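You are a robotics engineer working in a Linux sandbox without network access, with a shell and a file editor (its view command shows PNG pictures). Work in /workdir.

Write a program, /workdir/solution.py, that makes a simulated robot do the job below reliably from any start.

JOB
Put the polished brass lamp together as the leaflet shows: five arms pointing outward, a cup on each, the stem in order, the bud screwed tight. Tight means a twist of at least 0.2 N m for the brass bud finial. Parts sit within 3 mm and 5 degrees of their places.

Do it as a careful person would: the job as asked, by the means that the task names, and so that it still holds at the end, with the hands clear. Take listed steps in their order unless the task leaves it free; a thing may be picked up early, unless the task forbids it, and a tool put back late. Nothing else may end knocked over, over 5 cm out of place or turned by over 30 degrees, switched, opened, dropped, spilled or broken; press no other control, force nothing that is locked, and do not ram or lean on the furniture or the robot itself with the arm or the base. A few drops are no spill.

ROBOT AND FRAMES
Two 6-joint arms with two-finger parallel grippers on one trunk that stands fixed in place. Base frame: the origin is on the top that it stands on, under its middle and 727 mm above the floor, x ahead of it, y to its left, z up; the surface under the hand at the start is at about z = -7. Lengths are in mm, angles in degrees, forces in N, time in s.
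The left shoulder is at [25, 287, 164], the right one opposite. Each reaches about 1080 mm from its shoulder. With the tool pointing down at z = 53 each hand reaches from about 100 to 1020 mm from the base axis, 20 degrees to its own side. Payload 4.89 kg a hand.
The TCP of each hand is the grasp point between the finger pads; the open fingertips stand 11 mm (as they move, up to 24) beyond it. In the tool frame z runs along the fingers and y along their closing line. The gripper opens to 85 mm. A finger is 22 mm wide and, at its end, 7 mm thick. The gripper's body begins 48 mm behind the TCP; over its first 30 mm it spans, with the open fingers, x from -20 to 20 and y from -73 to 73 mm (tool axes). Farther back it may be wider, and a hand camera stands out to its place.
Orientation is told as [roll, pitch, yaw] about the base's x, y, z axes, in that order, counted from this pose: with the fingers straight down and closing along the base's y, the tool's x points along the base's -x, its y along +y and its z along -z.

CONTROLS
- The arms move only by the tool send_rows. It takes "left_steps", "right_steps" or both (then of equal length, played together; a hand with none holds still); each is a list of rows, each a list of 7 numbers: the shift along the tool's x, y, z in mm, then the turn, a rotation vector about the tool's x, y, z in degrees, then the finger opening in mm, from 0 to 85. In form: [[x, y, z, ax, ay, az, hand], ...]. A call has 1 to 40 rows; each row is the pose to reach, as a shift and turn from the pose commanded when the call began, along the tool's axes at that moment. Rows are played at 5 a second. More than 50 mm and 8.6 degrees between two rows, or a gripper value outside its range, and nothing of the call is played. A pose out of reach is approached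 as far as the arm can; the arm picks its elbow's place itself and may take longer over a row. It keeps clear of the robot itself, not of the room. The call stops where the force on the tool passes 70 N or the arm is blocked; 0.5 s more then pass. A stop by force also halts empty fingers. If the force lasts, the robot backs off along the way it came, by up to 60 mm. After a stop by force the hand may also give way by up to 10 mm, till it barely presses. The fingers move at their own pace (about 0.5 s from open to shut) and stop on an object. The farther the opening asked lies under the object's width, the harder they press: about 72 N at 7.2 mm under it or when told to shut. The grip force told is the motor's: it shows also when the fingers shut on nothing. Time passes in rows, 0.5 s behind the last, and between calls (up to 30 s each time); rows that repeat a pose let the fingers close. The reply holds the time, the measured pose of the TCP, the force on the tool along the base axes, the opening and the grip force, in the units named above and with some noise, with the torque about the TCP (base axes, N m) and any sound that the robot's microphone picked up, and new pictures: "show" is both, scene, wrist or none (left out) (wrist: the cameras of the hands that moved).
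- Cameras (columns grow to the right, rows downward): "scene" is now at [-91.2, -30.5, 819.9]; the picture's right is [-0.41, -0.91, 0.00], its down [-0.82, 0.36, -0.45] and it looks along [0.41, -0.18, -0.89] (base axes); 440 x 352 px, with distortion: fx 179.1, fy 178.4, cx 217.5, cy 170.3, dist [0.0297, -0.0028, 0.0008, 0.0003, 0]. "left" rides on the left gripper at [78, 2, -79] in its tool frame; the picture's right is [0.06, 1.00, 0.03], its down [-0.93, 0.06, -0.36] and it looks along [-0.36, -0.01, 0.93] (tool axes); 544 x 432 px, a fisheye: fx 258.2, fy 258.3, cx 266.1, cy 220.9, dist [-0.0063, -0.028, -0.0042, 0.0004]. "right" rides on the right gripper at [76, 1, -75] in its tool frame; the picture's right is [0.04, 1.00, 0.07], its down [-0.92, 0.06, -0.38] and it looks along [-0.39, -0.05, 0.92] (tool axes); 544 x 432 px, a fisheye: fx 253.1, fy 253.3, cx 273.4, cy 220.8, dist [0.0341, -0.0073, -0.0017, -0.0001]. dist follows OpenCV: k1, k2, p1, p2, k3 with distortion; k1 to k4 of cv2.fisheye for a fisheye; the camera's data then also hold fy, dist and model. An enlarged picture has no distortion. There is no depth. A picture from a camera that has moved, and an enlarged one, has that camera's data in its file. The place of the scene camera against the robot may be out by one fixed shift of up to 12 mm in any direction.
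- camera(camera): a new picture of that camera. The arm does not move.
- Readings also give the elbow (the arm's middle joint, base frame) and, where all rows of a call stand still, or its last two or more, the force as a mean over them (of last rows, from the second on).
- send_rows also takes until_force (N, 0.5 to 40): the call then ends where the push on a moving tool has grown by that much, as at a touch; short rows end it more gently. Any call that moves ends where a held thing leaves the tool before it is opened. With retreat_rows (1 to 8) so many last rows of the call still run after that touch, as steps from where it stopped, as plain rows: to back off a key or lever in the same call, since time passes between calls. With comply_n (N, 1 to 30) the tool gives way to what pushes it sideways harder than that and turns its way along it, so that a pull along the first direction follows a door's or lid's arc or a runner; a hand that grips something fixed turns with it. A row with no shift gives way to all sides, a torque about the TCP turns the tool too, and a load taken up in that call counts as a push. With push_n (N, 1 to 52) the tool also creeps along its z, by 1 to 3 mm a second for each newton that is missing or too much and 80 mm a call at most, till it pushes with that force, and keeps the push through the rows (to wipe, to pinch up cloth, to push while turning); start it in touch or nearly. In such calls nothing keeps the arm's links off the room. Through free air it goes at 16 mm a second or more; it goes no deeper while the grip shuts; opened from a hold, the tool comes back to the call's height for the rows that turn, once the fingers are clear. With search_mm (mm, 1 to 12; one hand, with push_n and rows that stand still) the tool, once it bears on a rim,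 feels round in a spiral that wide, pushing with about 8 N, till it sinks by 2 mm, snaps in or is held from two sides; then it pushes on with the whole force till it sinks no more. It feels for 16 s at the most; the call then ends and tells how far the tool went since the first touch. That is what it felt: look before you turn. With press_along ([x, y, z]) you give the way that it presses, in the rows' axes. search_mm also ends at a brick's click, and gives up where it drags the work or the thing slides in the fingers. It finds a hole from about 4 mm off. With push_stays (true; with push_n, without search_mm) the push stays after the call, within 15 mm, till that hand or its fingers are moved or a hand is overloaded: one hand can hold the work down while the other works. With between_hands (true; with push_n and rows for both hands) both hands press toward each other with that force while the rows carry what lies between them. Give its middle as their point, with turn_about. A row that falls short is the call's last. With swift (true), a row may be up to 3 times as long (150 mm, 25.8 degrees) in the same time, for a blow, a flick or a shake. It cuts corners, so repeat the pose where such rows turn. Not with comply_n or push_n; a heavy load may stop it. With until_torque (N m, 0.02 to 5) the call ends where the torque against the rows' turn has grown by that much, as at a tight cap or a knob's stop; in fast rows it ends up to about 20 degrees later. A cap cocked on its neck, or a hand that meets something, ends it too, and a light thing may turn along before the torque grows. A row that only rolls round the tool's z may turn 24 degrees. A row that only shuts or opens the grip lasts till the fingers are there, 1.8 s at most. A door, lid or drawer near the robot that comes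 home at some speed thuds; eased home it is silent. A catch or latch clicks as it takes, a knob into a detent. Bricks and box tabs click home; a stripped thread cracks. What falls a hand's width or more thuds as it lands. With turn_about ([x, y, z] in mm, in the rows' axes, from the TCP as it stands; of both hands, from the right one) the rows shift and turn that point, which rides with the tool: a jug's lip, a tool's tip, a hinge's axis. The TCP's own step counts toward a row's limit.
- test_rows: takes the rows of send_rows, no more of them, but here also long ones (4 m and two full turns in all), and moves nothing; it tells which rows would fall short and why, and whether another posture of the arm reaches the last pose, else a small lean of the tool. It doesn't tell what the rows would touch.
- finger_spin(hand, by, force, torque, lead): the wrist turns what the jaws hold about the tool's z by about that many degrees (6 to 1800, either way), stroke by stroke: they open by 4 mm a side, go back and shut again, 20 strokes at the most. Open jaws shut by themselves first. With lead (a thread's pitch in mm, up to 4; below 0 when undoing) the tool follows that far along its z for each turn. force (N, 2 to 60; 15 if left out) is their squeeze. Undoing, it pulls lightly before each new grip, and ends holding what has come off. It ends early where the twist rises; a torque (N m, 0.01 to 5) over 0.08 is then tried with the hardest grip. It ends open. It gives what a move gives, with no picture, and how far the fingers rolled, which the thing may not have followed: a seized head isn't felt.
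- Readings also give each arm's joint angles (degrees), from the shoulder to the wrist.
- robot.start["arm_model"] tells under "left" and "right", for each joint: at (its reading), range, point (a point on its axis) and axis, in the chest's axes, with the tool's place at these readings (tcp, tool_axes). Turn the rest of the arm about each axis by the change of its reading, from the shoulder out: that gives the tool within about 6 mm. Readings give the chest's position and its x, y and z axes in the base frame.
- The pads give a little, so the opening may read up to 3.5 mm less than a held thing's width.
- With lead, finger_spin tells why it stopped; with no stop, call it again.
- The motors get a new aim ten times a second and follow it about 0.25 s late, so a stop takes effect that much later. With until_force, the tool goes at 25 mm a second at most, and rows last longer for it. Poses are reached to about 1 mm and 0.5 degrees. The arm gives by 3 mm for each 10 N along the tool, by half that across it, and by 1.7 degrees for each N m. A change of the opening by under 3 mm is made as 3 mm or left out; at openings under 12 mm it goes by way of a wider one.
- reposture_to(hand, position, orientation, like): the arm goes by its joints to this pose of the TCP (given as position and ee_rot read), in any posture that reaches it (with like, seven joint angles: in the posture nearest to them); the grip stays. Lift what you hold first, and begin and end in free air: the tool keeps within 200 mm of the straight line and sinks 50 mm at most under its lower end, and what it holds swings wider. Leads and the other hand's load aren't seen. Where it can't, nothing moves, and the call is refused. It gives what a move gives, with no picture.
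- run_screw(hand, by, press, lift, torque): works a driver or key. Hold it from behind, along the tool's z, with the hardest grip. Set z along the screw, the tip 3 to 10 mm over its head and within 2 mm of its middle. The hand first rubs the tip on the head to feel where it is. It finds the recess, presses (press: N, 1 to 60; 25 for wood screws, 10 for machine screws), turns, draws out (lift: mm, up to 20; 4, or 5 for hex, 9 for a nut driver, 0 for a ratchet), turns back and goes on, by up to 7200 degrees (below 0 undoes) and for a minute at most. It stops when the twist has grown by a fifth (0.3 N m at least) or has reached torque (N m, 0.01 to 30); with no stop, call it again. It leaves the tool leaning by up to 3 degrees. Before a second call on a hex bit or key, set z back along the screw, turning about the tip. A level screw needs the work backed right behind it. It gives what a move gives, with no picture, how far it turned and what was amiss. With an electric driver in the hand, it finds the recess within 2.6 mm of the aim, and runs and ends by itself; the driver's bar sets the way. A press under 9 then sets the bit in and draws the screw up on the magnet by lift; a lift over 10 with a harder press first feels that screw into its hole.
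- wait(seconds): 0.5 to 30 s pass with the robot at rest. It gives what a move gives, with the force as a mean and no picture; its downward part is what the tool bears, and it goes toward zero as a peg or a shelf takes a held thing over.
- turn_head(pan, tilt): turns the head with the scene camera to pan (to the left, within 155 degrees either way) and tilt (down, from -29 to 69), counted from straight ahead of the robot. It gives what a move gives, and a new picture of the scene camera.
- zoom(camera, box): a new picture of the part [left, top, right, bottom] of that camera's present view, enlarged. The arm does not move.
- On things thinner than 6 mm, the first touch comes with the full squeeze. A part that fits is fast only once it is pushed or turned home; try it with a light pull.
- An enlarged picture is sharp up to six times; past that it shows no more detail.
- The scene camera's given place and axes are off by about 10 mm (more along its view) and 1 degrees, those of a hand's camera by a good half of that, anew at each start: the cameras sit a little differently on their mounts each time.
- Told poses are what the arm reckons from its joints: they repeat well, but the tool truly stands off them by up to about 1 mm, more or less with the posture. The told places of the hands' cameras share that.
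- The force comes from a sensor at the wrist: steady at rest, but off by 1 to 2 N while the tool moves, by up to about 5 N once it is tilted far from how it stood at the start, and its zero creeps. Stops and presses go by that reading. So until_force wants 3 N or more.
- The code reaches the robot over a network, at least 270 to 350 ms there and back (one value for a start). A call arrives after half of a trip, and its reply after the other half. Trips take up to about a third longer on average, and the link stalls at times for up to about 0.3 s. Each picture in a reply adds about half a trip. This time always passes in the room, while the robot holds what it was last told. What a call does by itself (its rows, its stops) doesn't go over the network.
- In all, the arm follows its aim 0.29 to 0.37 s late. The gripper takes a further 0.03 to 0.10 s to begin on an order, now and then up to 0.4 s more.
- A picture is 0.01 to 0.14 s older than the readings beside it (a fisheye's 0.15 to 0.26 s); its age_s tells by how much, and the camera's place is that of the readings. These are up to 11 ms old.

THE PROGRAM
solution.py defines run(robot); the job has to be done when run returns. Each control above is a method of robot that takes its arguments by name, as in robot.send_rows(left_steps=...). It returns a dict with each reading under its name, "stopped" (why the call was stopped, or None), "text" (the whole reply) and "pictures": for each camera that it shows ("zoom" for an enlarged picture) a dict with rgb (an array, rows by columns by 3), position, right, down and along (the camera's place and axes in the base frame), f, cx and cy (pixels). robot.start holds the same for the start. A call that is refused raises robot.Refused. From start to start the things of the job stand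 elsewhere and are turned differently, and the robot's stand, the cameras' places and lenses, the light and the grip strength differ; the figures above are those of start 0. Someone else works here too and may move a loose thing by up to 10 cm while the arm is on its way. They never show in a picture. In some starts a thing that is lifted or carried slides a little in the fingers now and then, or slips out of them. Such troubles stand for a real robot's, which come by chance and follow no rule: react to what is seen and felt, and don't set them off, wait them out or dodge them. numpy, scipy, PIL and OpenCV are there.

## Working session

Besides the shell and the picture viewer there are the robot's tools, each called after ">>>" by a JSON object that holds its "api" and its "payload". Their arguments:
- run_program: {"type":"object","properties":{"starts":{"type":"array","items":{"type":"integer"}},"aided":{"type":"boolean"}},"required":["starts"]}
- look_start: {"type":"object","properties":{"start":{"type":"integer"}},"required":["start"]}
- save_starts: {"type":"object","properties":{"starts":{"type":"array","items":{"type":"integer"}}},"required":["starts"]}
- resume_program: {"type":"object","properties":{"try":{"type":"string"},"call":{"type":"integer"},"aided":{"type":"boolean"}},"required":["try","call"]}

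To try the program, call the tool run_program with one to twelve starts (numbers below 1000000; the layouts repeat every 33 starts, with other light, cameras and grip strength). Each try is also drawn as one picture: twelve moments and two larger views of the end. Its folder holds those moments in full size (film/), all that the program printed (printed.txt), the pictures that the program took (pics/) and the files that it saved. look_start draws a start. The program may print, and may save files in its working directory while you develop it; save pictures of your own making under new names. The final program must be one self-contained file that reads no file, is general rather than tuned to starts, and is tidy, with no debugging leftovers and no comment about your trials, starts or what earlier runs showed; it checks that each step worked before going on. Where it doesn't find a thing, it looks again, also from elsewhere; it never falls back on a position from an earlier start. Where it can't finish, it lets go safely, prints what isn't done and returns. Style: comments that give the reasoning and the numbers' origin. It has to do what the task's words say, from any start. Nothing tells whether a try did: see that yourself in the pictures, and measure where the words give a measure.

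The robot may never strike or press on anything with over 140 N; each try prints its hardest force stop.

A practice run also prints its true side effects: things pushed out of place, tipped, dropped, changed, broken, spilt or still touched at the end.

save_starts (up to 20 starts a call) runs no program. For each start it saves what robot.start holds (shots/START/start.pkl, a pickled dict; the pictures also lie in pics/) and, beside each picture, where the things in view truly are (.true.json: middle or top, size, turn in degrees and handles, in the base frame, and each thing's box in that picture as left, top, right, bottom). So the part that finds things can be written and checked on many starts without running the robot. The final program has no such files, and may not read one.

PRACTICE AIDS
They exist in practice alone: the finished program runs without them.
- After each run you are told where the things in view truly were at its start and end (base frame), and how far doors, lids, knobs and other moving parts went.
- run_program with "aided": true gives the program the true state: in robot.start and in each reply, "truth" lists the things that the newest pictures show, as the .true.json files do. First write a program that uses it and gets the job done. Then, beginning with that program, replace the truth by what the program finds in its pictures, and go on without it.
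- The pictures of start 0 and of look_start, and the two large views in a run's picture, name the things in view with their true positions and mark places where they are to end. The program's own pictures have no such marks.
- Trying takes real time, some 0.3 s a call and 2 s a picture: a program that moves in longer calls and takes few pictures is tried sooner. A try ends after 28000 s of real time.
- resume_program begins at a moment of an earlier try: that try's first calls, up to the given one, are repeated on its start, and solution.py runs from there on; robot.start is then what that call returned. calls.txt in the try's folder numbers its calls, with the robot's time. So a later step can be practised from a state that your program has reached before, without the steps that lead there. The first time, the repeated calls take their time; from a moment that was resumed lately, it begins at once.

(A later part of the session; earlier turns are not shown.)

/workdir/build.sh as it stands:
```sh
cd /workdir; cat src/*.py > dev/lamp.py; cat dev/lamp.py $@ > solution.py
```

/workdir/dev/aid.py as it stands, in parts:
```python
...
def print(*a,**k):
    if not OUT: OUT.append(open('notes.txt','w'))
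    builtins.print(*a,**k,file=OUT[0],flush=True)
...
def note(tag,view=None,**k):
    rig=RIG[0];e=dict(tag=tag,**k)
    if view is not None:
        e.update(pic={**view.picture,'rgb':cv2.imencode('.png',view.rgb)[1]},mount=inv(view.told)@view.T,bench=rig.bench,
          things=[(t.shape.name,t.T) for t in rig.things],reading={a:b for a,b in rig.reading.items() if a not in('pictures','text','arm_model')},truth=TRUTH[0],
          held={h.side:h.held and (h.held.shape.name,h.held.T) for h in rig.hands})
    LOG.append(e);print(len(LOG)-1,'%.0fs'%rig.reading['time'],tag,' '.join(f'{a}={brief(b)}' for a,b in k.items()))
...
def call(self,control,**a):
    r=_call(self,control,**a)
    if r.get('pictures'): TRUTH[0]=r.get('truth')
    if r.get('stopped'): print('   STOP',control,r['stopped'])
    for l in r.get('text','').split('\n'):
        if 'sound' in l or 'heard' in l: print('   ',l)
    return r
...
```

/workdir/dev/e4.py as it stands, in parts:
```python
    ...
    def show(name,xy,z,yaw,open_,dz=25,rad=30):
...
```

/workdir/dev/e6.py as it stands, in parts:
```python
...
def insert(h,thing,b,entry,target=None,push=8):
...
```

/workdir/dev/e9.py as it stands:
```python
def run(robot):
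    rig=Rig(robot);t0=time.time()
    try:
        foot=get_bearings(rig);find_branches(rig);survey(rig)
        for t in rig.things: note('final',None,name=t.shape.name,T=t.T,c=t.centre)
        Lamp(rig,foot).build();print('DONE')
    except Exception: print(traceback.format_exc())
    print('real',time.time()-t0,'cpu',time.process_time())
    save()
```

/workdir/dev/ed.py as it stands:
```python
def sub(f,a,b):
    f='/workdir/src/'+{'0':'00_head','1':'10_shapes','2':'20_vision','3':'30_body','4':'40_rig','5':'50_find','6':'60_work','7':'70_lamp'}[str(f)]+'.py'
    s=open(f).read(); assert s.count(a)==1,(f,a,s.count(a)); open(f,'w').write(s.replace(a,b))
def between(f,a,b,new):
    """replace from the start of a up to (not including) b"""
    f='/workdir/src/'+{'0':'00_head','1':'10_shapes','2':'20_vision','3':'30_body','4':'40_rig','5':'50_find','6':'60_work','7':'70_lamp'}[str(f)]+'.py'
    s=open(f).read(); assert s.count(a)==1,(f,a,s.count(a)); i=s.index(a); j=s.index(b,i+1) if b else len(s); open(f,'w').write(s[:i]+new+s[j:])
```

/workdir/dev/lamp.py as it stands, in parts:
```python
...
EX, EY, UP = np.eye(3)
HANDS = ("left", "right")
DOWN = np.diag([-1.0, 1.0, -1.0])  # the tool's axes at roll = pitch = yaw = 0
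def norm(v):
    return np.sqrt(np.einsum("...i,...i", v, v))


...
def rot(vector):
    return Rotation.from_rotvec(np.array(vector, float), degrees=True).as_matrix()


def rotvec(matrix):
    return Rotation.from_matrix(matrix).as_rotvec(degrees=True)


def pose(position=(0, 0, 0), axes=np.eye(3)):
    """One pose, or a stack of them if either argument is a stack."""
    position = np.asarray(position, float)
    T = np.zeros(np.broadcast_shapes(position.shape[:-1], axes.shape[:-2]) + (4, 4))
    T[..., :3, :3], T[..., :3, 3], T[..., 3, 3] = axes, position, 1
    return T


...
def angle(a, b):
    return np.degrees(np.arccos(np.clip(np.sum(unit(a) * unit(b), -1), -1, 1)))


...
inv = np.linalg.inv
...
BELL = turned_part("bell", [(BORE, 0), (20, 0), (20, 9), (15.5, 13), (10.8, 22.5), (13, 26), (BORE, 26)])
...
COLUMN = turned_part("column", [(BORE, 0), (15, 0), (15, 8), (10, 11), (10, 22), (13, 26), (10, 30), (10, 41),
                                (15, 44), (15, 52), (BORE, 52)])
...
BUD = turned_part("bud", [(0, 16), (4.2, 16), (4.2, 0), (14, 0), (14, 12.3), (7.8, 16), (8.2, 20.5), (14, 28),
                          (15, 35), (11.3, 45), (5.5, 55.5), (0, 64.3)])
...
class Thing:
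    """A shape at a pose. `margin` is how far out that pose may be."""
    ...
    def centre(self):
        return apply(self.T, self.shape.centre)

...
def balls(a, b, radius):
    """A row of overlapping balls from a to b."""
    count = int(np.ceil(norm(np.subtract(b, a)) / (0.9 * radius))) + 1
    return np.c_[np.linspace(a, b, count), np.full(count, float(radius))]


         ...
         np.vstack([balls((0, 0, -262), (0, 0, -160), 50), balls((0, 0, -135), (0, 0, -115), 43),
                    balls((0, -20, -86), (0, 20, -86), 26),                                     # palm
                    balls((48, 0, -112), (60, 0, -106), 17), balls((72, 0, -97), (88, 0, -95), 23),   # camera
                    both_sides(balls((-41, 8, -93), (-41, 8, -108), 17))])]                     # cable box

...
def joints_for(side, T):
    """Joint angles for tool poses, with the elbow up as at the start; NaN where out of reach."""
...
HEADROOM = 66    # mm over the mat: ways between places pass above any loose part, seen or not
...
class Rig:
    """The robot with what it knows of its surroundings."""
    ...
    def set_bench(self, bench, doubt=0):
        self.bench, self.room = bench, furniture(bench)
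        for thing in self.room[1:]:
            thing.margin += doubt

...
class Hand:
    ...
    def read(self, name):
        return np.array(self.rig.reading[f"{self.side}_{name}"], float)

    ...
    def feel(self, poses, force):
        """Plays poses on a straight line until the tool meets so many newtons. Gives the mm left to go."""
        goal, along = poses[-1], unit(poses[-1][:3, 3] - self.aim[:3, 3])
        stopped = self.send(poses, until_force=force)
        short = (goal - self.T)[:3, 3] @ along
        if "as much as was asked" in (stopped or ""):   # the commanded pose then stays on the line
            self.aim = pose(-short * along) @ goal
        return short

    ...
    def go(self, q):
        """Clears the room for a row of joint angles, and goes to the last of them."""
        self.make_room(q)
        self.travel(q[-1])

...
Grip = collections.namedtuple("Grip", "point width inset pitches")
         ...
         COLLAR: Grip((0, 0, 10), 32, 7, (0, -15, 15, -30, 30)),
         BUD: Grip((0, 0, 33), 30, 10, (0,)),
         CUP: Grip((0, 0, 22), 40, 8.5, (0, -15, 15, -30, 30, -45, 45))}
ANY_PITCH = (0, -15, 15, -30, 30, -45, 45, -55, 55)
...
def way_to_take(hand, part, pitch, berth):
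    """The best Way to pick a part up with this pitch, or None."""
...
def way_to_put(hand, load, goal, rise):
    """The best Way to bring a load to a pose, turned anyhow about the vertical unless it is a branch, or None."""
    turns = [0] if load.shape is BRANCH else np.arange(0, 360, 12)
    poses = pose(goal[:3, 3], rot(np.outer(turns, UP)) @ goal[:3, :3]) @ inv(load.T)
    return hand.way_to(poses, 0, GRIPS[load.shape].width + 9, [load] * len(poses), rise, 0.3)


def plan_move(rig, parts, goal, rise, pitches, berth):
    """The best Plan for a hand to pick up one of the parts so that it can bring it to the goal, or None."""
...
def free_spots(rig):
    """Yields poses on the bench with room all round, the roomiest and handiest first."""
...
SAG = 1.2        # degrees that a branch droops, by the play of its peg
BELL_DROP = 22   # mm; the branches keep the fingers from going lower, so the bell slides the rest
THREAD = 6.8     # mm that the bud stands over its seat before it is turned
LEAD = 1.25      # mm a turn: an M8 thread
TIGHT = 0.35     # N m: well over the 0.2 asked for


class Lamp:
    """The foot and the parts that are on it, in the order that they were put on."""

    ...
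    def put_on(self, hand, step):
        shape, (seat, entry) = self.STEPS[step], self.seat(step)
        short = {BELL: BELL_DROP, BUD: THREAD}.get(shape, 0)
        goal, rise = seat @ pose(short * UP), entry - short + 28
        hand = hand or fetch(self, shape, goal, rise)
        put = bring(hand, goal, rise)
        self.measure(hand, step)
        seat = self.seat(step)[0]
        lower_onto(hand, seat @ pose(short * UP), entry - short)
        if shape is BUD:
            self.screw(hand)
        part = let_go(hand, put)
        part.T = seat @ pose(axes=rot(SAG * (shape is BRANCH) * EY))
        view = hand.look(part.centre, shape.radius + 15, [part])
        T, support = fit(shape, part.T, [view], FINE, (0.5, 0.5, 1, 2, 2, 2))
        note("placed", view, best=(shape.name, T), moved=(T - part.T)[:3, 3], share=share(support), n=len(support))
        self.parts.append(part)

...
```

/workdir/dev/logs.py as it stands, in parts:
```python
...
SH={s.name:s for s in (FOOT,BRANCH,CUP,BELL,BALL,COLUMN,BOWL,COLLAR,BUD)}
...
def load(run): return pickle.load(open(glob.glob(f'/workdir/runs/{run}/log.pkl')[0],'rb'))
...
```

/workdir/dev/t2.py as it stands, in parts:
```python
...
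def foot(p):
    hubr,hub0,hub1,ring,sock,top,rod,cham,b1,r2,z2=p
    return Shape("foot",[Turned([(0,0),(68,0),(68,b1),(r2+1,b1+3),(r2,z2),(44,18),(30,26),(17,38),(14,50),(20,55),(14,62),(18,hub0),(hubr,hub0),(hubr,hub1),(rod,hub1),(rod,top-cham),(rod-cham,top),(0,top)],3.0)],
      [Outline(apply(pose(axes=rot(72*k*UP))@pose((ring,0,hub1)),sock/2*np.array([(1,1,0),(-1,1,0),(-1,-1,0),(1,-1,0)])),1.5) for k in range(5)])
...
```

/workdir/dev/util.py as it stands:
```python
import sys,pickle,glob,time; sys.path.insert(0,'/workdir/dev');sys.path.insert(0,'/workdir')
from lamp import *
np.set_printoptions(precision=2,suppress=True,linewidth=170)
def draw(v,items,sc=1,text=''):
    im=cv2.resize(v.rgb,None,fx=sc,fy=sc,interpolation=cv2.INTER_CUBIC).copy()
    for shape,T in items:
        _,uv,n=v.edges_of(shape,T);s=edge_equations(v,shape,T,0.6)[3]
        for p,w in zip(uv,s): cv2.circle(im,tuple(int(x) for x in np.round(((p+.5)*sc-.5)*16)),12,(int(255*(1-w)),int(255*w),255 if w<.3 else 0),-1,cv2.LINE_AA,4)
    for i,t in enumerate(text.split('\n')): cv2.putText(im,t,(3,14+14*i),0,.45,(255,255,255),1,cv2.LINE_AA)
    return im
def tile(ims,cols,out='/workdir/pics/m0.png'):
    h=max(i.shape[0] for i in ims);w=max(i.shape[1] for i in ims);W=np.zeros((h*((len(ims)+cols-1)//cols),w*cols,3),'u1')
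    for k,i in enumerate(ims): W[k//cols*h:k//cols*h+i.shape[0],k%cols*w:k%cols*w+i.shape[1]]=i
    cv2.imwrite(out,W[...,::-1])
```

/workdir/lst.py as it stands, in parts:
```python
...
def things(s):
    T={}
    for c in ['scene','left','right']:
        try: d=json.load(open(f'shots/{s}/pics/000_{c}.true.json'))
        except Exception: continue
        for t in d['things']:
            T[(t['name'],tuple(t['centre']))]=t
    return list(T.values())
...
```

>>> {"api": "run_program", "payload": {"starts": [2,3,14,20], "aided": true}}

```text
start 2: the program ran to its end; ended at 1041 s after 549 calls; force stops 0; side effects: lamp column is still touched; picture: runs/015_start2/film.png
truly, at the start (base frame, mm): branch lamp foot middle [325.0, -5.0, 142.0], turned -80.0 degrees; brass lamp arm middle [192.0, 223.0, 45.0], turned 92.0 degrees; brass lamp arm middle [248.0, 225.0, 45.0], turned 92.0 degrees; brass lamp arm middle [304.0, 227.0, 45.0], turned 92.0 degrees; brass lamp arm middle [360.0, 230.0, 45.0], turned 92.0 degrees; brass lamp arm middle [415.0, 232.0, 45.0], turned 92.0 degrees; small oil cup middle [75.0, 297.0, 12.0], turned 157.0 degrees; small oil cup middle [193.0, -368.0, 21.0], turned 28.0 degrees; small oil cup middle [326.0, 403.0, 21.0], turned 21.0 degrees; small oil cup middle [412.0, 386.0, 21.0], turned 26.0 degrees; small oil cup middle [285.0, 304.0, 21.0], turned -112.0 degrees; brass bell piece middle [355.0, 140.0, 21.0], turned 52.0 degrees; brass ball piece middle [206.0, 98.0, 22.0], turned 131.0 degrees; brass column middle [317.0, -259.0, 34.0], turned 131.0 degrees; large oil bowl middle [420.0, -350.0, 25.0], turned -98.0 degrees; brass collar middle [197.0, 1.0, 16.0], turned -13.0 degrees
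truly, at the end (base frame, mm): branch lamp foot middle [324.0, -4.0, 142.0], turned -80.0 degrees; brass lamp arm middle [314.0, -73.0, 110.0], turned -98.0 degrees; brass lamp arm middle [256.0, -16.0, 110.0], turned -170.0 degrees; brass lamp arm middle [292.0, 57.0, 110.0], turned 118.0 degrees; brass lamp arm middle [373.0, 45.0, 110.0], turned 46.0 degrees; brass lamp arm middle [387.0, -35.0, 110.0], turned -26.0 degrees; small oil cup middle [75.0, 297.0, 12.0], turned 157.0 degrees; small oil cup middle [192.0, -368.0, 21.0], turned 28.0 degrees; small oil cup middle [326.0, 403.0, 21.0], turned 21.0 degrees; small oil cup middle [412.0, 387.0, 21.0], turned 26.0 degrees; small oil cup middle [284.0, 305.0, 21.0], turned -112.0 degrees; brass bell piece middle [324.0, -5.0, 119.0], turned 61.0 degrees; brass ball piece middle [325.0, -4.0, 146.0], turned -39.0 degrees; brass column middle [324.0, -3.0, 311.0], turned 116.0 degrees; large oil bowl middle [420.0, -349.0, 25.0], turned -98.0 degrees; brass collar middle [197.0, 1.0, 16.0], turned -13.0 degrees

start 3: the program ran to its end; ended at 980 s after 510 calls; force stops 0; side effects: lamp column is still touched; picture: runs/015_start3/film.png
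truly, at the start (base frame, mm): branch lamp foot middle [314.0, -148.0, 136.0], turned 17.0 degrees; brass lamp arm middle [159.0, 101.0, 40.0], turned 97.0 degrees; brass lamp arm middle [214.0, 108.0, 40.0], turned 97.0 degrees; brass lamp arm middle [270.0, 115.0, 40.0], turned 97.0 degrees; brass lamp arm middle [326.0, 122.0, 40.0], turned 97.0 degrees; brass lamp arm middle [381.0, 129.0, 40.0], turned 97.0 degrees; small oil cup middle [55.0, 187.0, 7.0], turned -37.0 degrees; small oil cup middle [253.0, 284.0, 16.0], turned 54.0 degrees; small oil cup middle [416.0, -48.0, 16.0], turned 131.0 degrees; small oil cup middle [346.0, 282.0, 16.0], turned -107.0 degrees; small oil cup middle [310.0, -15.0, 16.0], turned -4.0 degrees; brass bell piece middle [174.0, -384.0, 14.0], turned -29.0 degrees; brass ball piece middle [166.0, -63.0, 17.0], turned -98.0 degrees; brass column middle [325.0, -396.0, 29.0], turned 50.0 degrees; large oil bowl middle [455.0, -473.0, 20.0], turned -178.0 degrees; brass collar middle [181.0, -145.0, 11.0], turned -83.0 degrees
truly, at the end (base frame, mm): branch lamp foot middle [314.0, -152.0, 136.0], turned 19.0 degrees; brass lamp arm middle [336.0, -217.0, 104.0], turned -71.0 degrees; brass lamp arm middle [258.0, -194.0, 104.0], turned -143.0 degrees; brass lamp arm middle [257.0, -112.0, 104.0], turned 145.0 degrees; brass lamp arm middle [334.0, -85.0, 104.0], turned 73.0 degrees; brass lamp arm middle [383.0, -151.0, 104.0], turned 1.0 degrees; small oil cup middle [55.0, 187.0, 7.0], turned -37.0 degrees; small oil cup middle [253.0, 284.0, 16.0], turned 54.0 degrees; small oil cup middle [416.0, -48.0, 16.0], turned 131.0 degrees; small oil cup middle [346.0, 282.0, 16.0], turned -107.0 degrees; small oil cup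 middle [310.0, -15.0, 16.0], turned -4.0 degrees; brass bell piece middle [314.0, -152.0, 114.0], turned -54.0 degrees; brass ball piece middle [314.0, -152.0, 141.0], turned 56.0 degrees; brass column middle [313.0, -152.0, 307.0], turned -22.0 degrees; large oil bowl middle [455.0, -473.0, 20.0], turned -178.0 degrees; brass collar middle [181.0, -145.0, 11.0], turned -83.0 degrees

start 14: the program ran to its end; ended at 947 s after 504 calls; force stops 0; side effects: lamp column is still touched; picture: runs/015_start14/film.png
truly, at the start (base frame, mm): branch lamp foot middle [359.0, -160.0, 139.0], turned -74.0 degrees; brass lamp arm middle [220.0, 62.0, 43.0], turned 98.0 degrees; brass lamp arm middle [276.0, 70.0, 43.0], turned 98.0 degrees; brass lamp arm middle [331.0, 77.0, 43.0], turned 98.0 degrees; brass lamp arm middle [387.0, 85.0, 43.0], turned 98.0 degrees; brass lamp arm middle [442.0, 93.0, 43.0], turned 98.0 degrees; small oil cup middle [104.0, 146.0, 10.0], turned -121.0 degrees; small oil cup middle [149.0, 76.0, 12.0], turned -153.0 degrees; small oil cup middle [317.0, 187.0, 19.0], turned -9.0 degrees; small oil cup middle [381.0, 204.0, 19.0], turned 8.0 degrees; small oil cup middle [450.0, -75.0, 19.0], turned -36.0 degrees; brass bell piece middle [198.0, -447.0, 10.0], turned -147.0 degrees; brass ball piece middle [442.0, 237.0, 20.0], turned -12.0 degrees; brass column middle [371.0, -471.0, 32.0], turned 134.0 degrees; large oil bowl middle [242.0, -330.0, 23.0], turned 65.0 degrees; brass collar middle [369.0, -55.0, 14.0], turned -23.0 degrees
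truly, at the end (base frame, mm): branch lamp foot middle [359.0, -158.0, 139.0], turned -74.0 degrees; brass lamp arm middle [358.0, -228.0, 107.0], turned -92.0 degrees; brass lamp arm middle [293.0, -178.0, 107.0], turned -164.0 degrees; brass lamp arm middle [320.0, -101.0, 107.0], turned 124.0 degrees; brass lamp arm middle [402.0, -103.0, 107.0], turned 53.0 degrees; brass lamp arm middle [425.0, -182.0, 107.0], turned -20.0 degrees; small oil cup middle [104.0, 146.0, 10.0], turned -121.0 degrees; small oil cup middle [149.0, 76.0, 12.0], turned -153.0 degrees; small oil cup middle [317.0, 187.0, 19.0], turned -9.0 degrees; small oil cup middle [381.0, 204.0, 19.0], turned 8.0 degrees; small oil cup middle [451.0, -75.0, 19.0], turned -36.0 degrees; brass bell piece middle [359.0, -158.0, 117.0], turned -88.0 degrees; brass ball piece middle [359.0, -158.0, 144.0], turned -139.0 degrees; brass column middle [360.0, -159.0, 310.0], turned -98.0 degrees; large oil bowl middle [242.0, -330.0, 23.0], turned 65.0 degrees; brass collar middle [369.0, -54.0, 14.0], turned -23.0 degrees

start 20: the program ran to its end; ended at 469 s after 223 calls; force stops 0; side effects: none; picture: runs/015_start20/film.png
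truly, at the start (base frame, mm): branch lamp foot middle [310.0, -53.0, 138.0], turned 50.0 degrees; brass lamp arm middle [218.0, 194.0, 43.0], turned 89.0 degrees; brass lamp arm middle [274.0, 193.0, 43.0], turned 89.0 degrees; brass lamp arm middle [330.0, 191.0, 43.0], turned 89.0 degrees; brass lamp arm middle [386.0, 190.0, 43.0], turned 89.0 degrees; brass lamp arm middle [442.0, 188.0, 43.0], turned 89.0 degrees; small oil cup middle [207.0, 396.0, 12.0], turned -68.0 degrees; small oil cup middle [274.0, 103.0, 18.0], turned -118.0 degrees; small oil cup middle [311.0, 281.0, 18.0], turned 129.0 degrees; small oil cup middle [418.0, 348.0, 18.0], turned 100.0 degrees; small oil cup middle [330.0, 362.0, 18.0], turned 169.0 degrees; brass bell piece middle [204.0, -383.0, 18.0], turned -9.0 degrees; brass ball piece middle [488.0, -110.0, 12.0], turned 144.0 degrees; brass column middle [121.0, -253.0, 11.0], turned -91.0 degrees; large oil bowl middle [372.0, -403.0, 22.0], turned 40.0 degrees; brass collar middle [377.0, -268.0, 13.0], turned 134.0 degrees
truly, at the end (base frame, mm): branch lamp foot middle [310.0, -53.0, 138.0], turned 50.0 degrees; brass lamp arm middle [363.0, -97.0, 107.0], turned -40.0 degrees; brass lamp arm middle [284.0, -117.0, 107.0], turned -112.0 degrees; brass lamp arm middle [240.0, -48.0, 107.0], turned 176.0 degrees; brass lamp arm middle [293.0, 15.0, 107.0], turned 104.0 degrees; brass lamp arm middle [368.0, -15.0, 107.0], turned 32.0 degrees; small oil cup middle [207.0, 396.0, 12.0], turned -68.0 degrees; small oil cup middle [274.0, 103.0, 18.0], turned -118.0 degrees; small oil cup middle [311.0, 281.0, 18.0], turned 129.0 degrees; small oil cup middle [418.0, 348.0, 18.0], turned 100.0 degrees; small oil cup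 middle [330.0, 362.0, 18.0], turned 169.0 degrees; brass bell piece middle [310.0, -53.0, 116.0], turned -156.0 degrees; brass ball piece middle [310.0, -52.0, 143.0], turned 170.0 degrees; large oil bowl middle [310.0, -52.0, 226.0], turned 97.0 degrees; brass collar middle [309.0, -53.0, 251.0], turned 80.0 degrees; brass bud finial middle [286.0, -258.0, 20.0], turned -172.0 degrees
```

```bash
cd /workdir && grep -v -E "glint|final|recognise| foot |branch|whole" runs/015_start2/notes.txt | sed 's/STOP send_rows the force on the tool changed by as much as was asked/STOP/' | head -105 | cut -c1-170; tail -12 runs/015_start20/notes.txt | cut -c1-200
```

```text
0 4s spot T=[326.9 -8.4 -4.1 t0.0 h0.0] share=0.872
5 32s calibrated side=right T=[324.9 -5.4 8.5 t0.0 h-26.1] mount=[-2.2 -0.5 -13.4 t0.2 h-0.2] share=0.861
6 32s bench T=[302.7 227.4 8.5 t0.0 h2.3] braid=0.751
11 61s calibrated side=left T=[325.1 -5.5 8.5 t0.0 h-26.1] mount=[-3.9 1.4 6.3 t0.3 h-0.4] share=0.854
78 137s pick side=right part=arm T=[415.9 202.4 72.1 t154.4 h92.3] out=[0.00 0.00 75.00] cost=286
79 162s again best=arm [417.1 192.6 44.2 t3.9 h92.3] moved=[0.81 0.37 -0.02] share=0.664 in_view=0.982
80 168s gripped gap=12 F=[0.00 -0.80 1.70]
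81 180s held best=arm [352.5 -18.4 151.4 t0.2 h-25.8] moved=[-0.01 -0.59 0.10] turn=[-0.18 -0.13 -0.03] share=0.764 gap=[12.00]
82 180s lamp best=foot [325.2 -5.5 8.5 t0.0 h-26.1] moved=[0.07 0.02 0.03] share=0.858 n=378
   STOP send_rows stopped in row 11 (right hand): the force on the tool changed by as much as was asked; the commanded pose now lies on the row's line, as far along as th
83 186s peck height=0.953 entry=17 offset=[0.00 0.00 0.00] F=[0.10 -0.60 0.90] at=[0.13 0.48]
84 189s placed best=arm [352.1 -18.3 106.7 t1.9 h-26.3] moved=[-0.02 0.36 0.26] share=0.669 n=149
85 189s pick side=left part=arm T=[360.2 199.9 72.1 t154.3 h92.5] out=[0.00 0.00 75.00] cost=279
86 196s again best=arm [361.0 189.8 45.1 t5.1 h92.2] moved=[0.54 0.13 -0.00] share=0.657 in_view=0.988
87 202s gripped gap=12 F=[0.50 -0.70 0.30]
88 213s held best=arm [345.7 16.0 150.0 t1.4 h46.0] moved=[0.26 -0.58 0.24] turn=[-0.27 1.20 -0.17] share=0.718 gap=[12.00]
89 213s lamp best=foot [324.9 -5.3 8.5 t0.0 h-26.0] moved=[-0.28 0.12 0.02] share=0.812 n=388
   STOP send_rows stopped in row 11 (left hand): the force on the tool changed by as much as was asked; the commanded pose now lies on the row's line, as far along as the
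90 219s peck height=0.748 entry=17 offset=[0.00 0.00 0.00] F=[-0.90 0.30 1.70] at=[-0.23 -0.05]
91 222s placed best=arm [345.6 16.2 106.3 t2.1 h45.6] moved=[-0.10 -0.07 -0.23] share=0.616 n=161
92 222s pick side=left part=arm T=[304.2 197.5 72.1 t154.3 h92.4] out=[0.00 0.00 75.00] cost=276
93 226s again best=arm [304.9 187.7 44.5 t4.3 h92.3] moved=[0.39 0.41 -0.02] share=0.656 in_view=0.989
94 232s gripped gap=12 F=[1.10 -0.50 0.50]
95 237s held best=arm [309.8 20.8 150.1 t0.6 h117.8] moved=[0.35 -0.41 0.72] turn=[-0.18 0.53 -0.02] share=0.719 gap=[12.00]
96 237s lamp best=foot [325.1 -5.5 8.5 t0.0 h-26.0] moved=[0.17 -0.15 0.03] share=0.835 n=377
97 243s peck height=0.28 entry=17 offset=[0.00 0.00 0.00] F=[-1.10 0.40 4.30] at=[0.25 -0.81]
98 247s placed best=arm [310.9 20.5 106.8 t2.1 h117.5] moved=[-0.12 -0.52 0.22] share=0.646 n=161
99 247s pick side=left part=arm T=[248.7 195.1 72.2 t154.3 h92.7] out=[0.00 0.00 75.00] cost=304
100 250s again best=arm [249.0 185.2 44.9 t4.9 h92.3] moved=[0.25 0.44 -0.01] share=0.689 in_view=0.976
Step 4: the fingers met something over the arm.
101 257s pick side=left part=arm T=[248.8 194.8 73.1 t159.1 h92.4] out=[0.00 0.00 75.00] cost=347
102 259s again best=arm [249.3 184.7 45.3 t5.4 h92.2] moved=[0.32 -0.48 0.00] share=0.698 in_view=1
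103 265s gripped gap=12 F=[0.80 -0.60 0.00]
104 274s held best=arm [295.1 -10.6 164.8 t0.7 h-169.7] moved=[0.15 -0.66 0.90] turn=[0.10 0.90 -0.34] share=0.405 gap=[12.00]
105 274s lamp best=foot [325.1 -5.6 8.5 t0.0 h-26.1] moved=[0.06 -0.10 -0.03] share=0.772 n=319
   STOP send_rows stopped in row 6 (left hand): the force on the tool changed by as much as was asked; the commanded pose now lies on the row's line, as far along as the 
106 279s peck height=16.3 entry=17 offset=[0.00 0.00 0.00] F=[3.50 -0.50 -1.10] at=[0.79 0.49]
   STOP send_rows stopped in row 10 (left hand): the force on the tool changed by as much as was asked; the commanded pose now lies on the row's line, as far along as the
107 285s peck height=0.936 entry=17 offset=[0.59 -0.08 0.00] F=[0.30 0.10 1.30] at=[0.20 0.18]
108 288s placed best=arm [295.6 -11.0 107.6 t2.4 h-169.9] moved=[0.08 -0.22 1.08] share=0.755 n=160
109 288s pick side=right part=arm T=[192.8 191.7 72.9 t159.5 h92.5] out=[0.00 0.00 75.00] cost=355
110 301s again best=arm [193.0 182.8 45.1 t5.1 h92.4] moved=[0.04 0.46 -0.00] share=0.678 in_view=0.982
111 307s gripped gap=12 F=[0.30 -0.30 1.10]
112 321s held best=arm [320.7 -35.6 180.4 t1.2 h-98.3] moved=[0.22 0.05 0.44] turn=[-0.27 1.27 0.10] share=0.712 gap=[12.00]
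113 321s lamp best=foot [324.9 -5.4 8.5 t0.0 h-26.0] moved=[-0.23 0.16 -0.02] share=0.821 n=320
   STOP send_rows stopped in row 10 (right hand): the force on the tool changed by as much as was asked; the commanded pose now lies on the row's line, as far along as th
114 327s peck height=0.379 entry=17 offset=[0.00 0.00 0.00] F=[0.30 0.60 1.40] at=[0.11 0.20]
115 330s placed best=arm [320.9 -35.1 106.3 t2.2 h-98.2] moved=[0.21 0.04 -0.22] share=0.742 n=163
116 330s pick side=left part=bell T=[355.3 139.9 34.0 t180.0 h108.9] out=[0.00 0.00 90.00] cost=177
117 343s again best=bell [355.4 139.9 8.5 t0.0 h0.0] moved=[0.17 -0.04 0.00] share=0.865 in_view=1
118 349s gripped gap=39.2 F=[-0.10 -0.10 0.70]
119 357s held best=bell [521.2 15.4 88.8 t0.2 h0.0] moved=[0.12 -0.39 0.09] turn=[0.04 0.25 -0.00] share=0.865 gap=[39.20]
120 366s pick side=right part=bell T=[523.2 9.7 24.8 t142.0 h-75.0] out=[0.00 0.00 90.00] cost=97.8
121 374s again best=bell [522.0 15.4 -0.5 t0.0 h0.0] moved=[0.38 -0.27 -0.01] share=0.871 in_view=1
122 380s gripped gap=39.6 F=[-0.10 1.70 3.10]
123 389s held best=bell [325.0 -5.7 308.6 t0.3 h10.0] moved=[-0.13 0.26 0.09] turn=[-0.06 0.07 0.04] share=0.814 gap=[39.60]
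124 389s lamp best=foot [324.9 -5.7 8.5 t0.0 h-26.0] moved=[-0.02 -0.29 -0.02] share=0.861 n=391
125 402s peck height=-1.04 entry=147 offset=[0.00 0.00 0.00] F=[-0.10 -0.40 0.50] at=[0.30 0.66]
126 407s placed best=bell [325.3 -6.0 105.8 t0.2 h-26.0] moved=[0.40 -0.25 -0.67] share=0.874 n=118
127 407s pick side=left part=ball T=[202.9 90.4 36.0 t142.0 h-119.7] out=[0.00 0.00 90.00] cost=88.9
128 413s again best=ball [206.2 96.9 8.5 t0.0 h-0.0] moved=[-0.08 0.67 -0.01] share=0.833 in_view=1
129 420s gripped gap=38 F=[-0.80 -1.00 0.40]
130 436s held best=ball [323.8 -5.6 312.8 t1.4 h-169.8] moved=[-0.55 -0.76 0.14] turn=[0.04 1.20 -0.03] share=0.827 gap=[38.00]
131 436s lamp best=foot [324.9 -5.6 8.5 t0.0 h-26.0] moved=[0.08 0.09 0.02] share=0.806 n=217
   STOP send_rows stopped in row 10 (left hand): the force on the tool changed by as much as was asked; the commanded pose now lies on the row's line, as far along as the
132 441s peck height=131 entry=143 offset=[0.00 0.00 0.00] F=[-0.40 -0.40 2.90] at=[-0.07 -0.28]
   STOP send_rows stopped in row 6 (left hand): the force on the tool changed by as much as was asked; the commanded pose now lies on the row's line, as far along as the 
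133 446s peck height=131 entry=143 offset=[0.00 0.00 0.00] F=[0.10 -0.10 2.50] at=[-0.27 -0.18]
   STOP send_rows stopped in row 5 (left hand): the force on the tool changed by as much as was asked; the commanded pose now lies on the row's line, as far along as the 
134 451s peck height=131 entry=143 offset=[0.00 0.00 0.00] F=[-0.30 0.00 2.20] at=[0.03 -0.48]
   STOP send_rows stopped in row 39 (left hand): the force on the tool changed by as much as was asked; the commanded pose now lies on the row's line, as far along as the
135 463s peck height=0.484 entry=143 offset=[0.00 0.00 0.00] F=[0.10 0.10 2.60] at=[0.43 -0.27]
136 467s placed best=ball [325.5 -5.5 131.9 t0.7 h-26.0] moved=[0.59 0.08 -0.56] share=0.885 n=71
137 467s pick side=right part=column T=[317.5 -259.8 71.6 t180.0 h-173.0] out=[0.00 0.00 90.00] cost=128
138 470s again best=column [317.1 -259.6 8.5 t0.0 h-0.0] moved=[-0.47 0.22 0.00] share=0.888 in_view=1
139 477s gripped gap=29.1 F=[-0.70 0.00 0.60]
140 489s held best=column [325.1 -4.9 309.9 t0.3 h46.0] moved=[-0.30 -0.08 0.11] turn=[-0.20 0.31 0.00] share=0.866 gap=[29.10]
141 489s lamp best=foot [324.7 -5.5 8.5 t0.0 h-26.0] moved=[-0.25 0.14 0.01] share=0.856 n=426
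   STOP send_rows stopped in row 34 (right hand): the force on the tool changed by as much as was asked; the commanded pose now lies on the row's line, as far along as th
142 499s peck height=2.7 entry=115 offset=[0.00 0.00 0.00] F=[0.00 0.80 0.00] at=[0.23 0.57]
   STOP send_rows stopped in row 5 (right hand): the force on the tool changed by as much as was asked; the commanded pose now lies on the row's line, as far along as the
143 504s peck height=2.81 entry=115 offset=[0.00 0.00 0.00] F=[0.40 0.80 0.00] at=[0.23 -0.43]
   STOP send_rows stopped in row 5 (right hand): the force on the tool changed by as much as was asked; the commanded pose now lies on the row's line, as far along as the
144 509s peck height=2.7 entry=115 offset=[0.27 0.54 0.00] F=[0.10 0.70 0.30] at=[-0.04 -0.16]
   STOP send_rows stopped in row 5 (right hand): the force on the tool changed by as much as was asked; the commanded pose now lies on the row's line, as far along as the
145 514s peck height=2.71 entry=115 offset=[0.27 0.54 0.00] F=[-0.20 0.40 0.40] at=[-0.14 -0.06]
   STOP send_rows stopped in row 5 (right hand): the force on the tool changed by as much as was asked; the commanded pose now lies on the row's line, as far along as the
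146 518s peck height=2.91 entry=115 offset=[0.27 0.54 0.00] F=[0.20 0.40 0.20] at=[-0.14 0.14]
   STOP send_rows stopped in row 4 (right hand): the force on the tool changed by as much as was asked; the commanded pose now lies on the row's line, as far along as the
147 523s peck height=3.1 entry=115 offset=[0.27 0.54 0.00] F=[0.30 0.40 1.00] at=[-0.14 0.24]
   STOP send_rows stopped in row 5 (right hand): the force on the tool changed by as much as was asked; the commanded pose now lies on the row's line, as far along as the
148 527s peck height=2.91 entry=115 offset=[0.27 0.54 0.00] F=[0.30 0.60 0.10] at=[-0.24 0.14]
   STOP send_rows stopped in row 5 (right hand): the force on the tool changed by as much as was asked; the commanded pose now lies on the row's line, as far along as the
149 532s peck height=3 entry=115 offset=[0.27 0.54 0.00] F=[0.30 0.70 0.10] at=[0.16 -0.26]
   STOP send_rows stopped in row 5 (right hand): the force on the tool changed by as much as was asked; the commanded pose now lies on the row's line, as far along as the
150 537s peck height=2.8 entry=115 offset=[0.27 0.54 0.00] F=[0.40 0.30 -0.10] at=[-0.04 0.24]
   STOP send_rows stopped in row 5 (right hand): the force on the tool changed by as much as was asked; the commanded pose now lies on the row's line, as far along as the
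151 542s peck height=2.91 entry=115 offset=[0.27 0.54 0.00] F=[0.10 0.60 0.20] at=[-0.04 -0.16]
   STOP send_rows stopped in row 5 (right hand): the force on the tool changed by as much as was asked; the commanded pose now lies on the row's line, as far along as the
152 546s peck height=2.71 entry=115 offset=[0.27 0.54 0.00] F=[0.20 0.60 -0.10] at=[0.16 -0.26]
   STOP send_rows stopped in row 5 (right hand): the force on the tool changed by as much as was asked; the commanded pose now lies on the row's line, as far along as the
153 551s peck height=2.62 entry=115 offset=[0.27 0.54 0.00] F=[0.10 0.40 0.10] at=[-0.54 -0.26]
   STOP send_rows stopped in row 5 (right hand): the force on the tool changed by as much as was asked; the commanded pose now lies on the row's line, as far along as the
154 556s peck height=2.71 entry=115 offset=[0.27 0.54 0.00] F=[0.30 0.40 0.40] at=[-0.34 -0.16]
   STOP send_rows stopped in row 5 (right hand): the force on the tool changed by as much as was asked; the commanded pose now lies on the row's line, as far along as the
Step 11: the bud cannot be got at.
Step 11: the bud cannot be got at.
Step 11: the bud cannot be got at.
Traceback (most recent call last):
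  File "solution.py", line 1705, in run
    Lamp(rig,foot).build();print('DONE')
    ~~~~~~~~~~~~~~~~~~~~^^
  File "solution.py", line 1640, in build
    raise Trouble(f"the {self.STEPS[step].name} could not be put on")
<run_path>.Trouble: the bud could not be put on

real 474.68299984931946 cpu 52.392163569
```

```bash
cd /workdir && python3 - <<'E'
s=open('dev/aid.py').read()
s=s.replace("""    if r.get('stopped'): print('   STOP',control,r['stopped'])""","""    if r.get('stopped') and 'as much as was asked' not in r['stopped']: print('   STOP',control,r['stopped'][:150])""")
open('dev/aid.py','w').write(s)
E
cat > dev/replay.py <<'E'
from logs import *
from scipy.spatial.transform import Rotation
class Mock:
    class Refused(Exception): pass
    def __init__(s,n,reading=None):
        s.start=pickle.load(open(f'/workdir/shots/{n%33}/start.pkl','rb'));s.r=dict(s.start);s.later=reading
    def T(s,h): return pose(s.r[h+'_position'],Rotation.from_euler('xyz',s.r[h+'_ee_rot'],degrees=True).as_matrix()@DOWN)
    def send_rows(s,**k):
        s.r=dict(s.r,stopped=None)
        for h in HANDS:
            rows=k.get(h+'_steps')
            if not rows: continue
            T0=s.T(h);P=T0;assert len(rows)<=40
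            for r in rows:
                T=T0@pose(r[:3],rot(r[3:6]));D=inv(P)@T;P=T
                assert norm(D[:3,3])<=50 and norm(rotvec(D[:3,:3]))<=8.6,(D,)
            q=joints_for(h,T)
            if not np.isnan(q[0]): s.r[h+'_joint angles']=np.insert(q,2,0)
            s.r[h+'_position']=T[:3,3];s.r[h+'_ee_rot']=Rotation.from_matrix(T[:3,:3]@DOWN).as_euler('xyz',degrees=True);s.r[h+'_finger_gap']=rows[-1][6] or s.width
            s.r['time']=round(s.r['time']+.2*len(rows)+.85,1)
        return s.r
    width=30
def rig_at(run,idx=-1):
    L=load(run);e=[x for x in (L if idx==-1 else L[:idx+1]) if 'reading' in x][-1]
    m=Mock(int(run.split('start')[1]));rig=Rig(m);m.r=dict(m.r,**e['reading']);rig.reading=m.r
    rig.set_bench(e['bench']);rig.things=[Thing(SH[n],T) for n,T in e['things']];rig.headroom=HEADROOM
    for h in rig.hands:
        h.aim=h.T;hd=e['held'][h.side];h.held=hd and Thing(SH[hd[0]],hd[1]);h.opening=0 if hd else float(h.read('finger_gap'))
    return rig
E
cat > dev/t20.py <<'E'
from replay import *
rig=rig_at('015_start20')
print([(t.shape.name,t.centre.round(),angle(t.axis,UP).round()) for t in rig.things if t.shape in(BUD,)])
bud=[t for t in rig.things if t.shape is BUD][0];foot=rig.things[0]
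for p in ANY_PITCH:
    print(p,[(w:=way_to_take(h,bud,p,3)) and round(w.cost) for h in rig.hands])
spots=list(free_spots(rig));print([s[:3,3].round() for s in spots])
goal=foot.T@pose((254+THREAD)*UP)
for s in spots[:3]:
    p=plan_move(rig,[bud],s,40,ANY_PITCH,3);print(p and p.cost)
    t=Thing(BUD,s)
    for h in rig.hands:
        w=way_to_take(h,t,0,3);print(w and w.cost, w and way_to_put(h,w.load,goal,30) is not None)
E
python3 dev/t20.py; grep -n -B3 -A3 "^\s*1[2-3][0-9]\b" runs/015_start2/calls.txt | sed -n 1,1p; awk '$0 ~ /25[0-7]\.[0-9] s|t=25/' runs/015_start2/calls.txt | cut -c1-200 | head; head -3 runs/015_start2/calls.txt | cut -c1-200
```

```text
[('bud', array([ 287., -259.,   20.]), np.float64(88.0))]
0 [None, None]
-15 [None, None]
15 [None, None]
-30 [None, None]
30 [None, None]
-45 [None, None]
45 [None, None]
-55 [None, None]
55 [None, None]
[array([513., -33.,  -4.]), array([ 510., -113.,   -4.]), array([ 527., -194.,   -4.]), array([592., -56.,  -4.]), array([ 589., -136.,   -4.]), array([ 565., -275.,   -4.]), array([ 426., -231.,    5.]), array([ 582., -356.,   -4.]), array([ 502., -333.,   -4.]), array([ 423., -310.,    5.])]
None
26.06798514241964 True
13.267145973317511 True
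None
25.017408678106527 True
13.632273314266829 True
None
31.17808728885848 True
15.006742482707628 True
117-117 249.8 s send_rows
118 250.1 s zoom
119 251.9 s send_rows
120 254.1 s send_rows
121 256.9 s send_rows
1 4.0 s send_rows
2 4.3 s camera
3 5.6 s zoom
```

```bash
cd /workdir && python3 - <<'E'
import sys; sys.path.insert(0,'dev')
from ed import *
sub(3,'''                    balls((0, -20, -86), (0, 20, -86), 26),                                     # palm
''','''                    balls((0, -20, -86), (0, 20, -86), 26),                                     # palm
                    *(balls((x, -18, -58), (x, 18, -58), 11) for x in (-11, 0, 11)),
''')
sub(6,'BUD: Grip((0, 0, 33), 30, 10, (0,))','BUD: Grip((0, 0, 35), 30, 8, (0,))')
sub(6,'short = {BELL: BELL_DROP, BUD: THREAD}.get(shape, 0)','short = SHORT.get(shape, 0)')
sub(6,'''BELL_DROP = 22   # mm; the branches keep the fingers from going lower, so the bell slides the rest
''','')
sub(6,'''TIGHT = 0.35     # N m: well over the 0.2 asked for
''','''TIGHT = 0.35     # N m: well over the 0.2 asked for
# mm over its seat at which a part is let go. The bell and the column slide the rest, since the
# fingers would meet the branches with the one, and the palm would meet the rod with the other.
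SHORT = {BELL: 22, COLUMN: 7, BUD: THREAD}
''')
sub(4,'''        short = (goal - self.T)[:3, 3] @ along
''','''        short = (goal - self.T)[:3, 3] @ along
        note("feel", None, short=short, stop=bool(stopped), F=self.read("ft_force")) if force != 6 else 0
''')
E
sh build.sh dev/aid.py dev/e9.py; python3 dev/t20.py | head -10
cat > dev/show.sh <<'E'
# usage: show.sh RUN [pattern]
for d in /workdir/runs/$1_start*; do echo "== ${d##*/}"; grep -E "${2:-^Step|STOP|Error|Trouble|DONE|sound|heard|^real}" $d/notes.txt | cut -c1-${3:-160} | uniq -c | sed 's/^ *1 //' | head -${4:-14}; done
E
```

```text
[('bud', array([ 287., -259.,   20.]), np.float64(88.0))]
0 [None, None]
-15 [None, None]
15 [None, None]
-30 [None, None]
30 [None, None]
-45 [None, None]
45 [None, None]
-55 [None, None]
55 [None, None]
```

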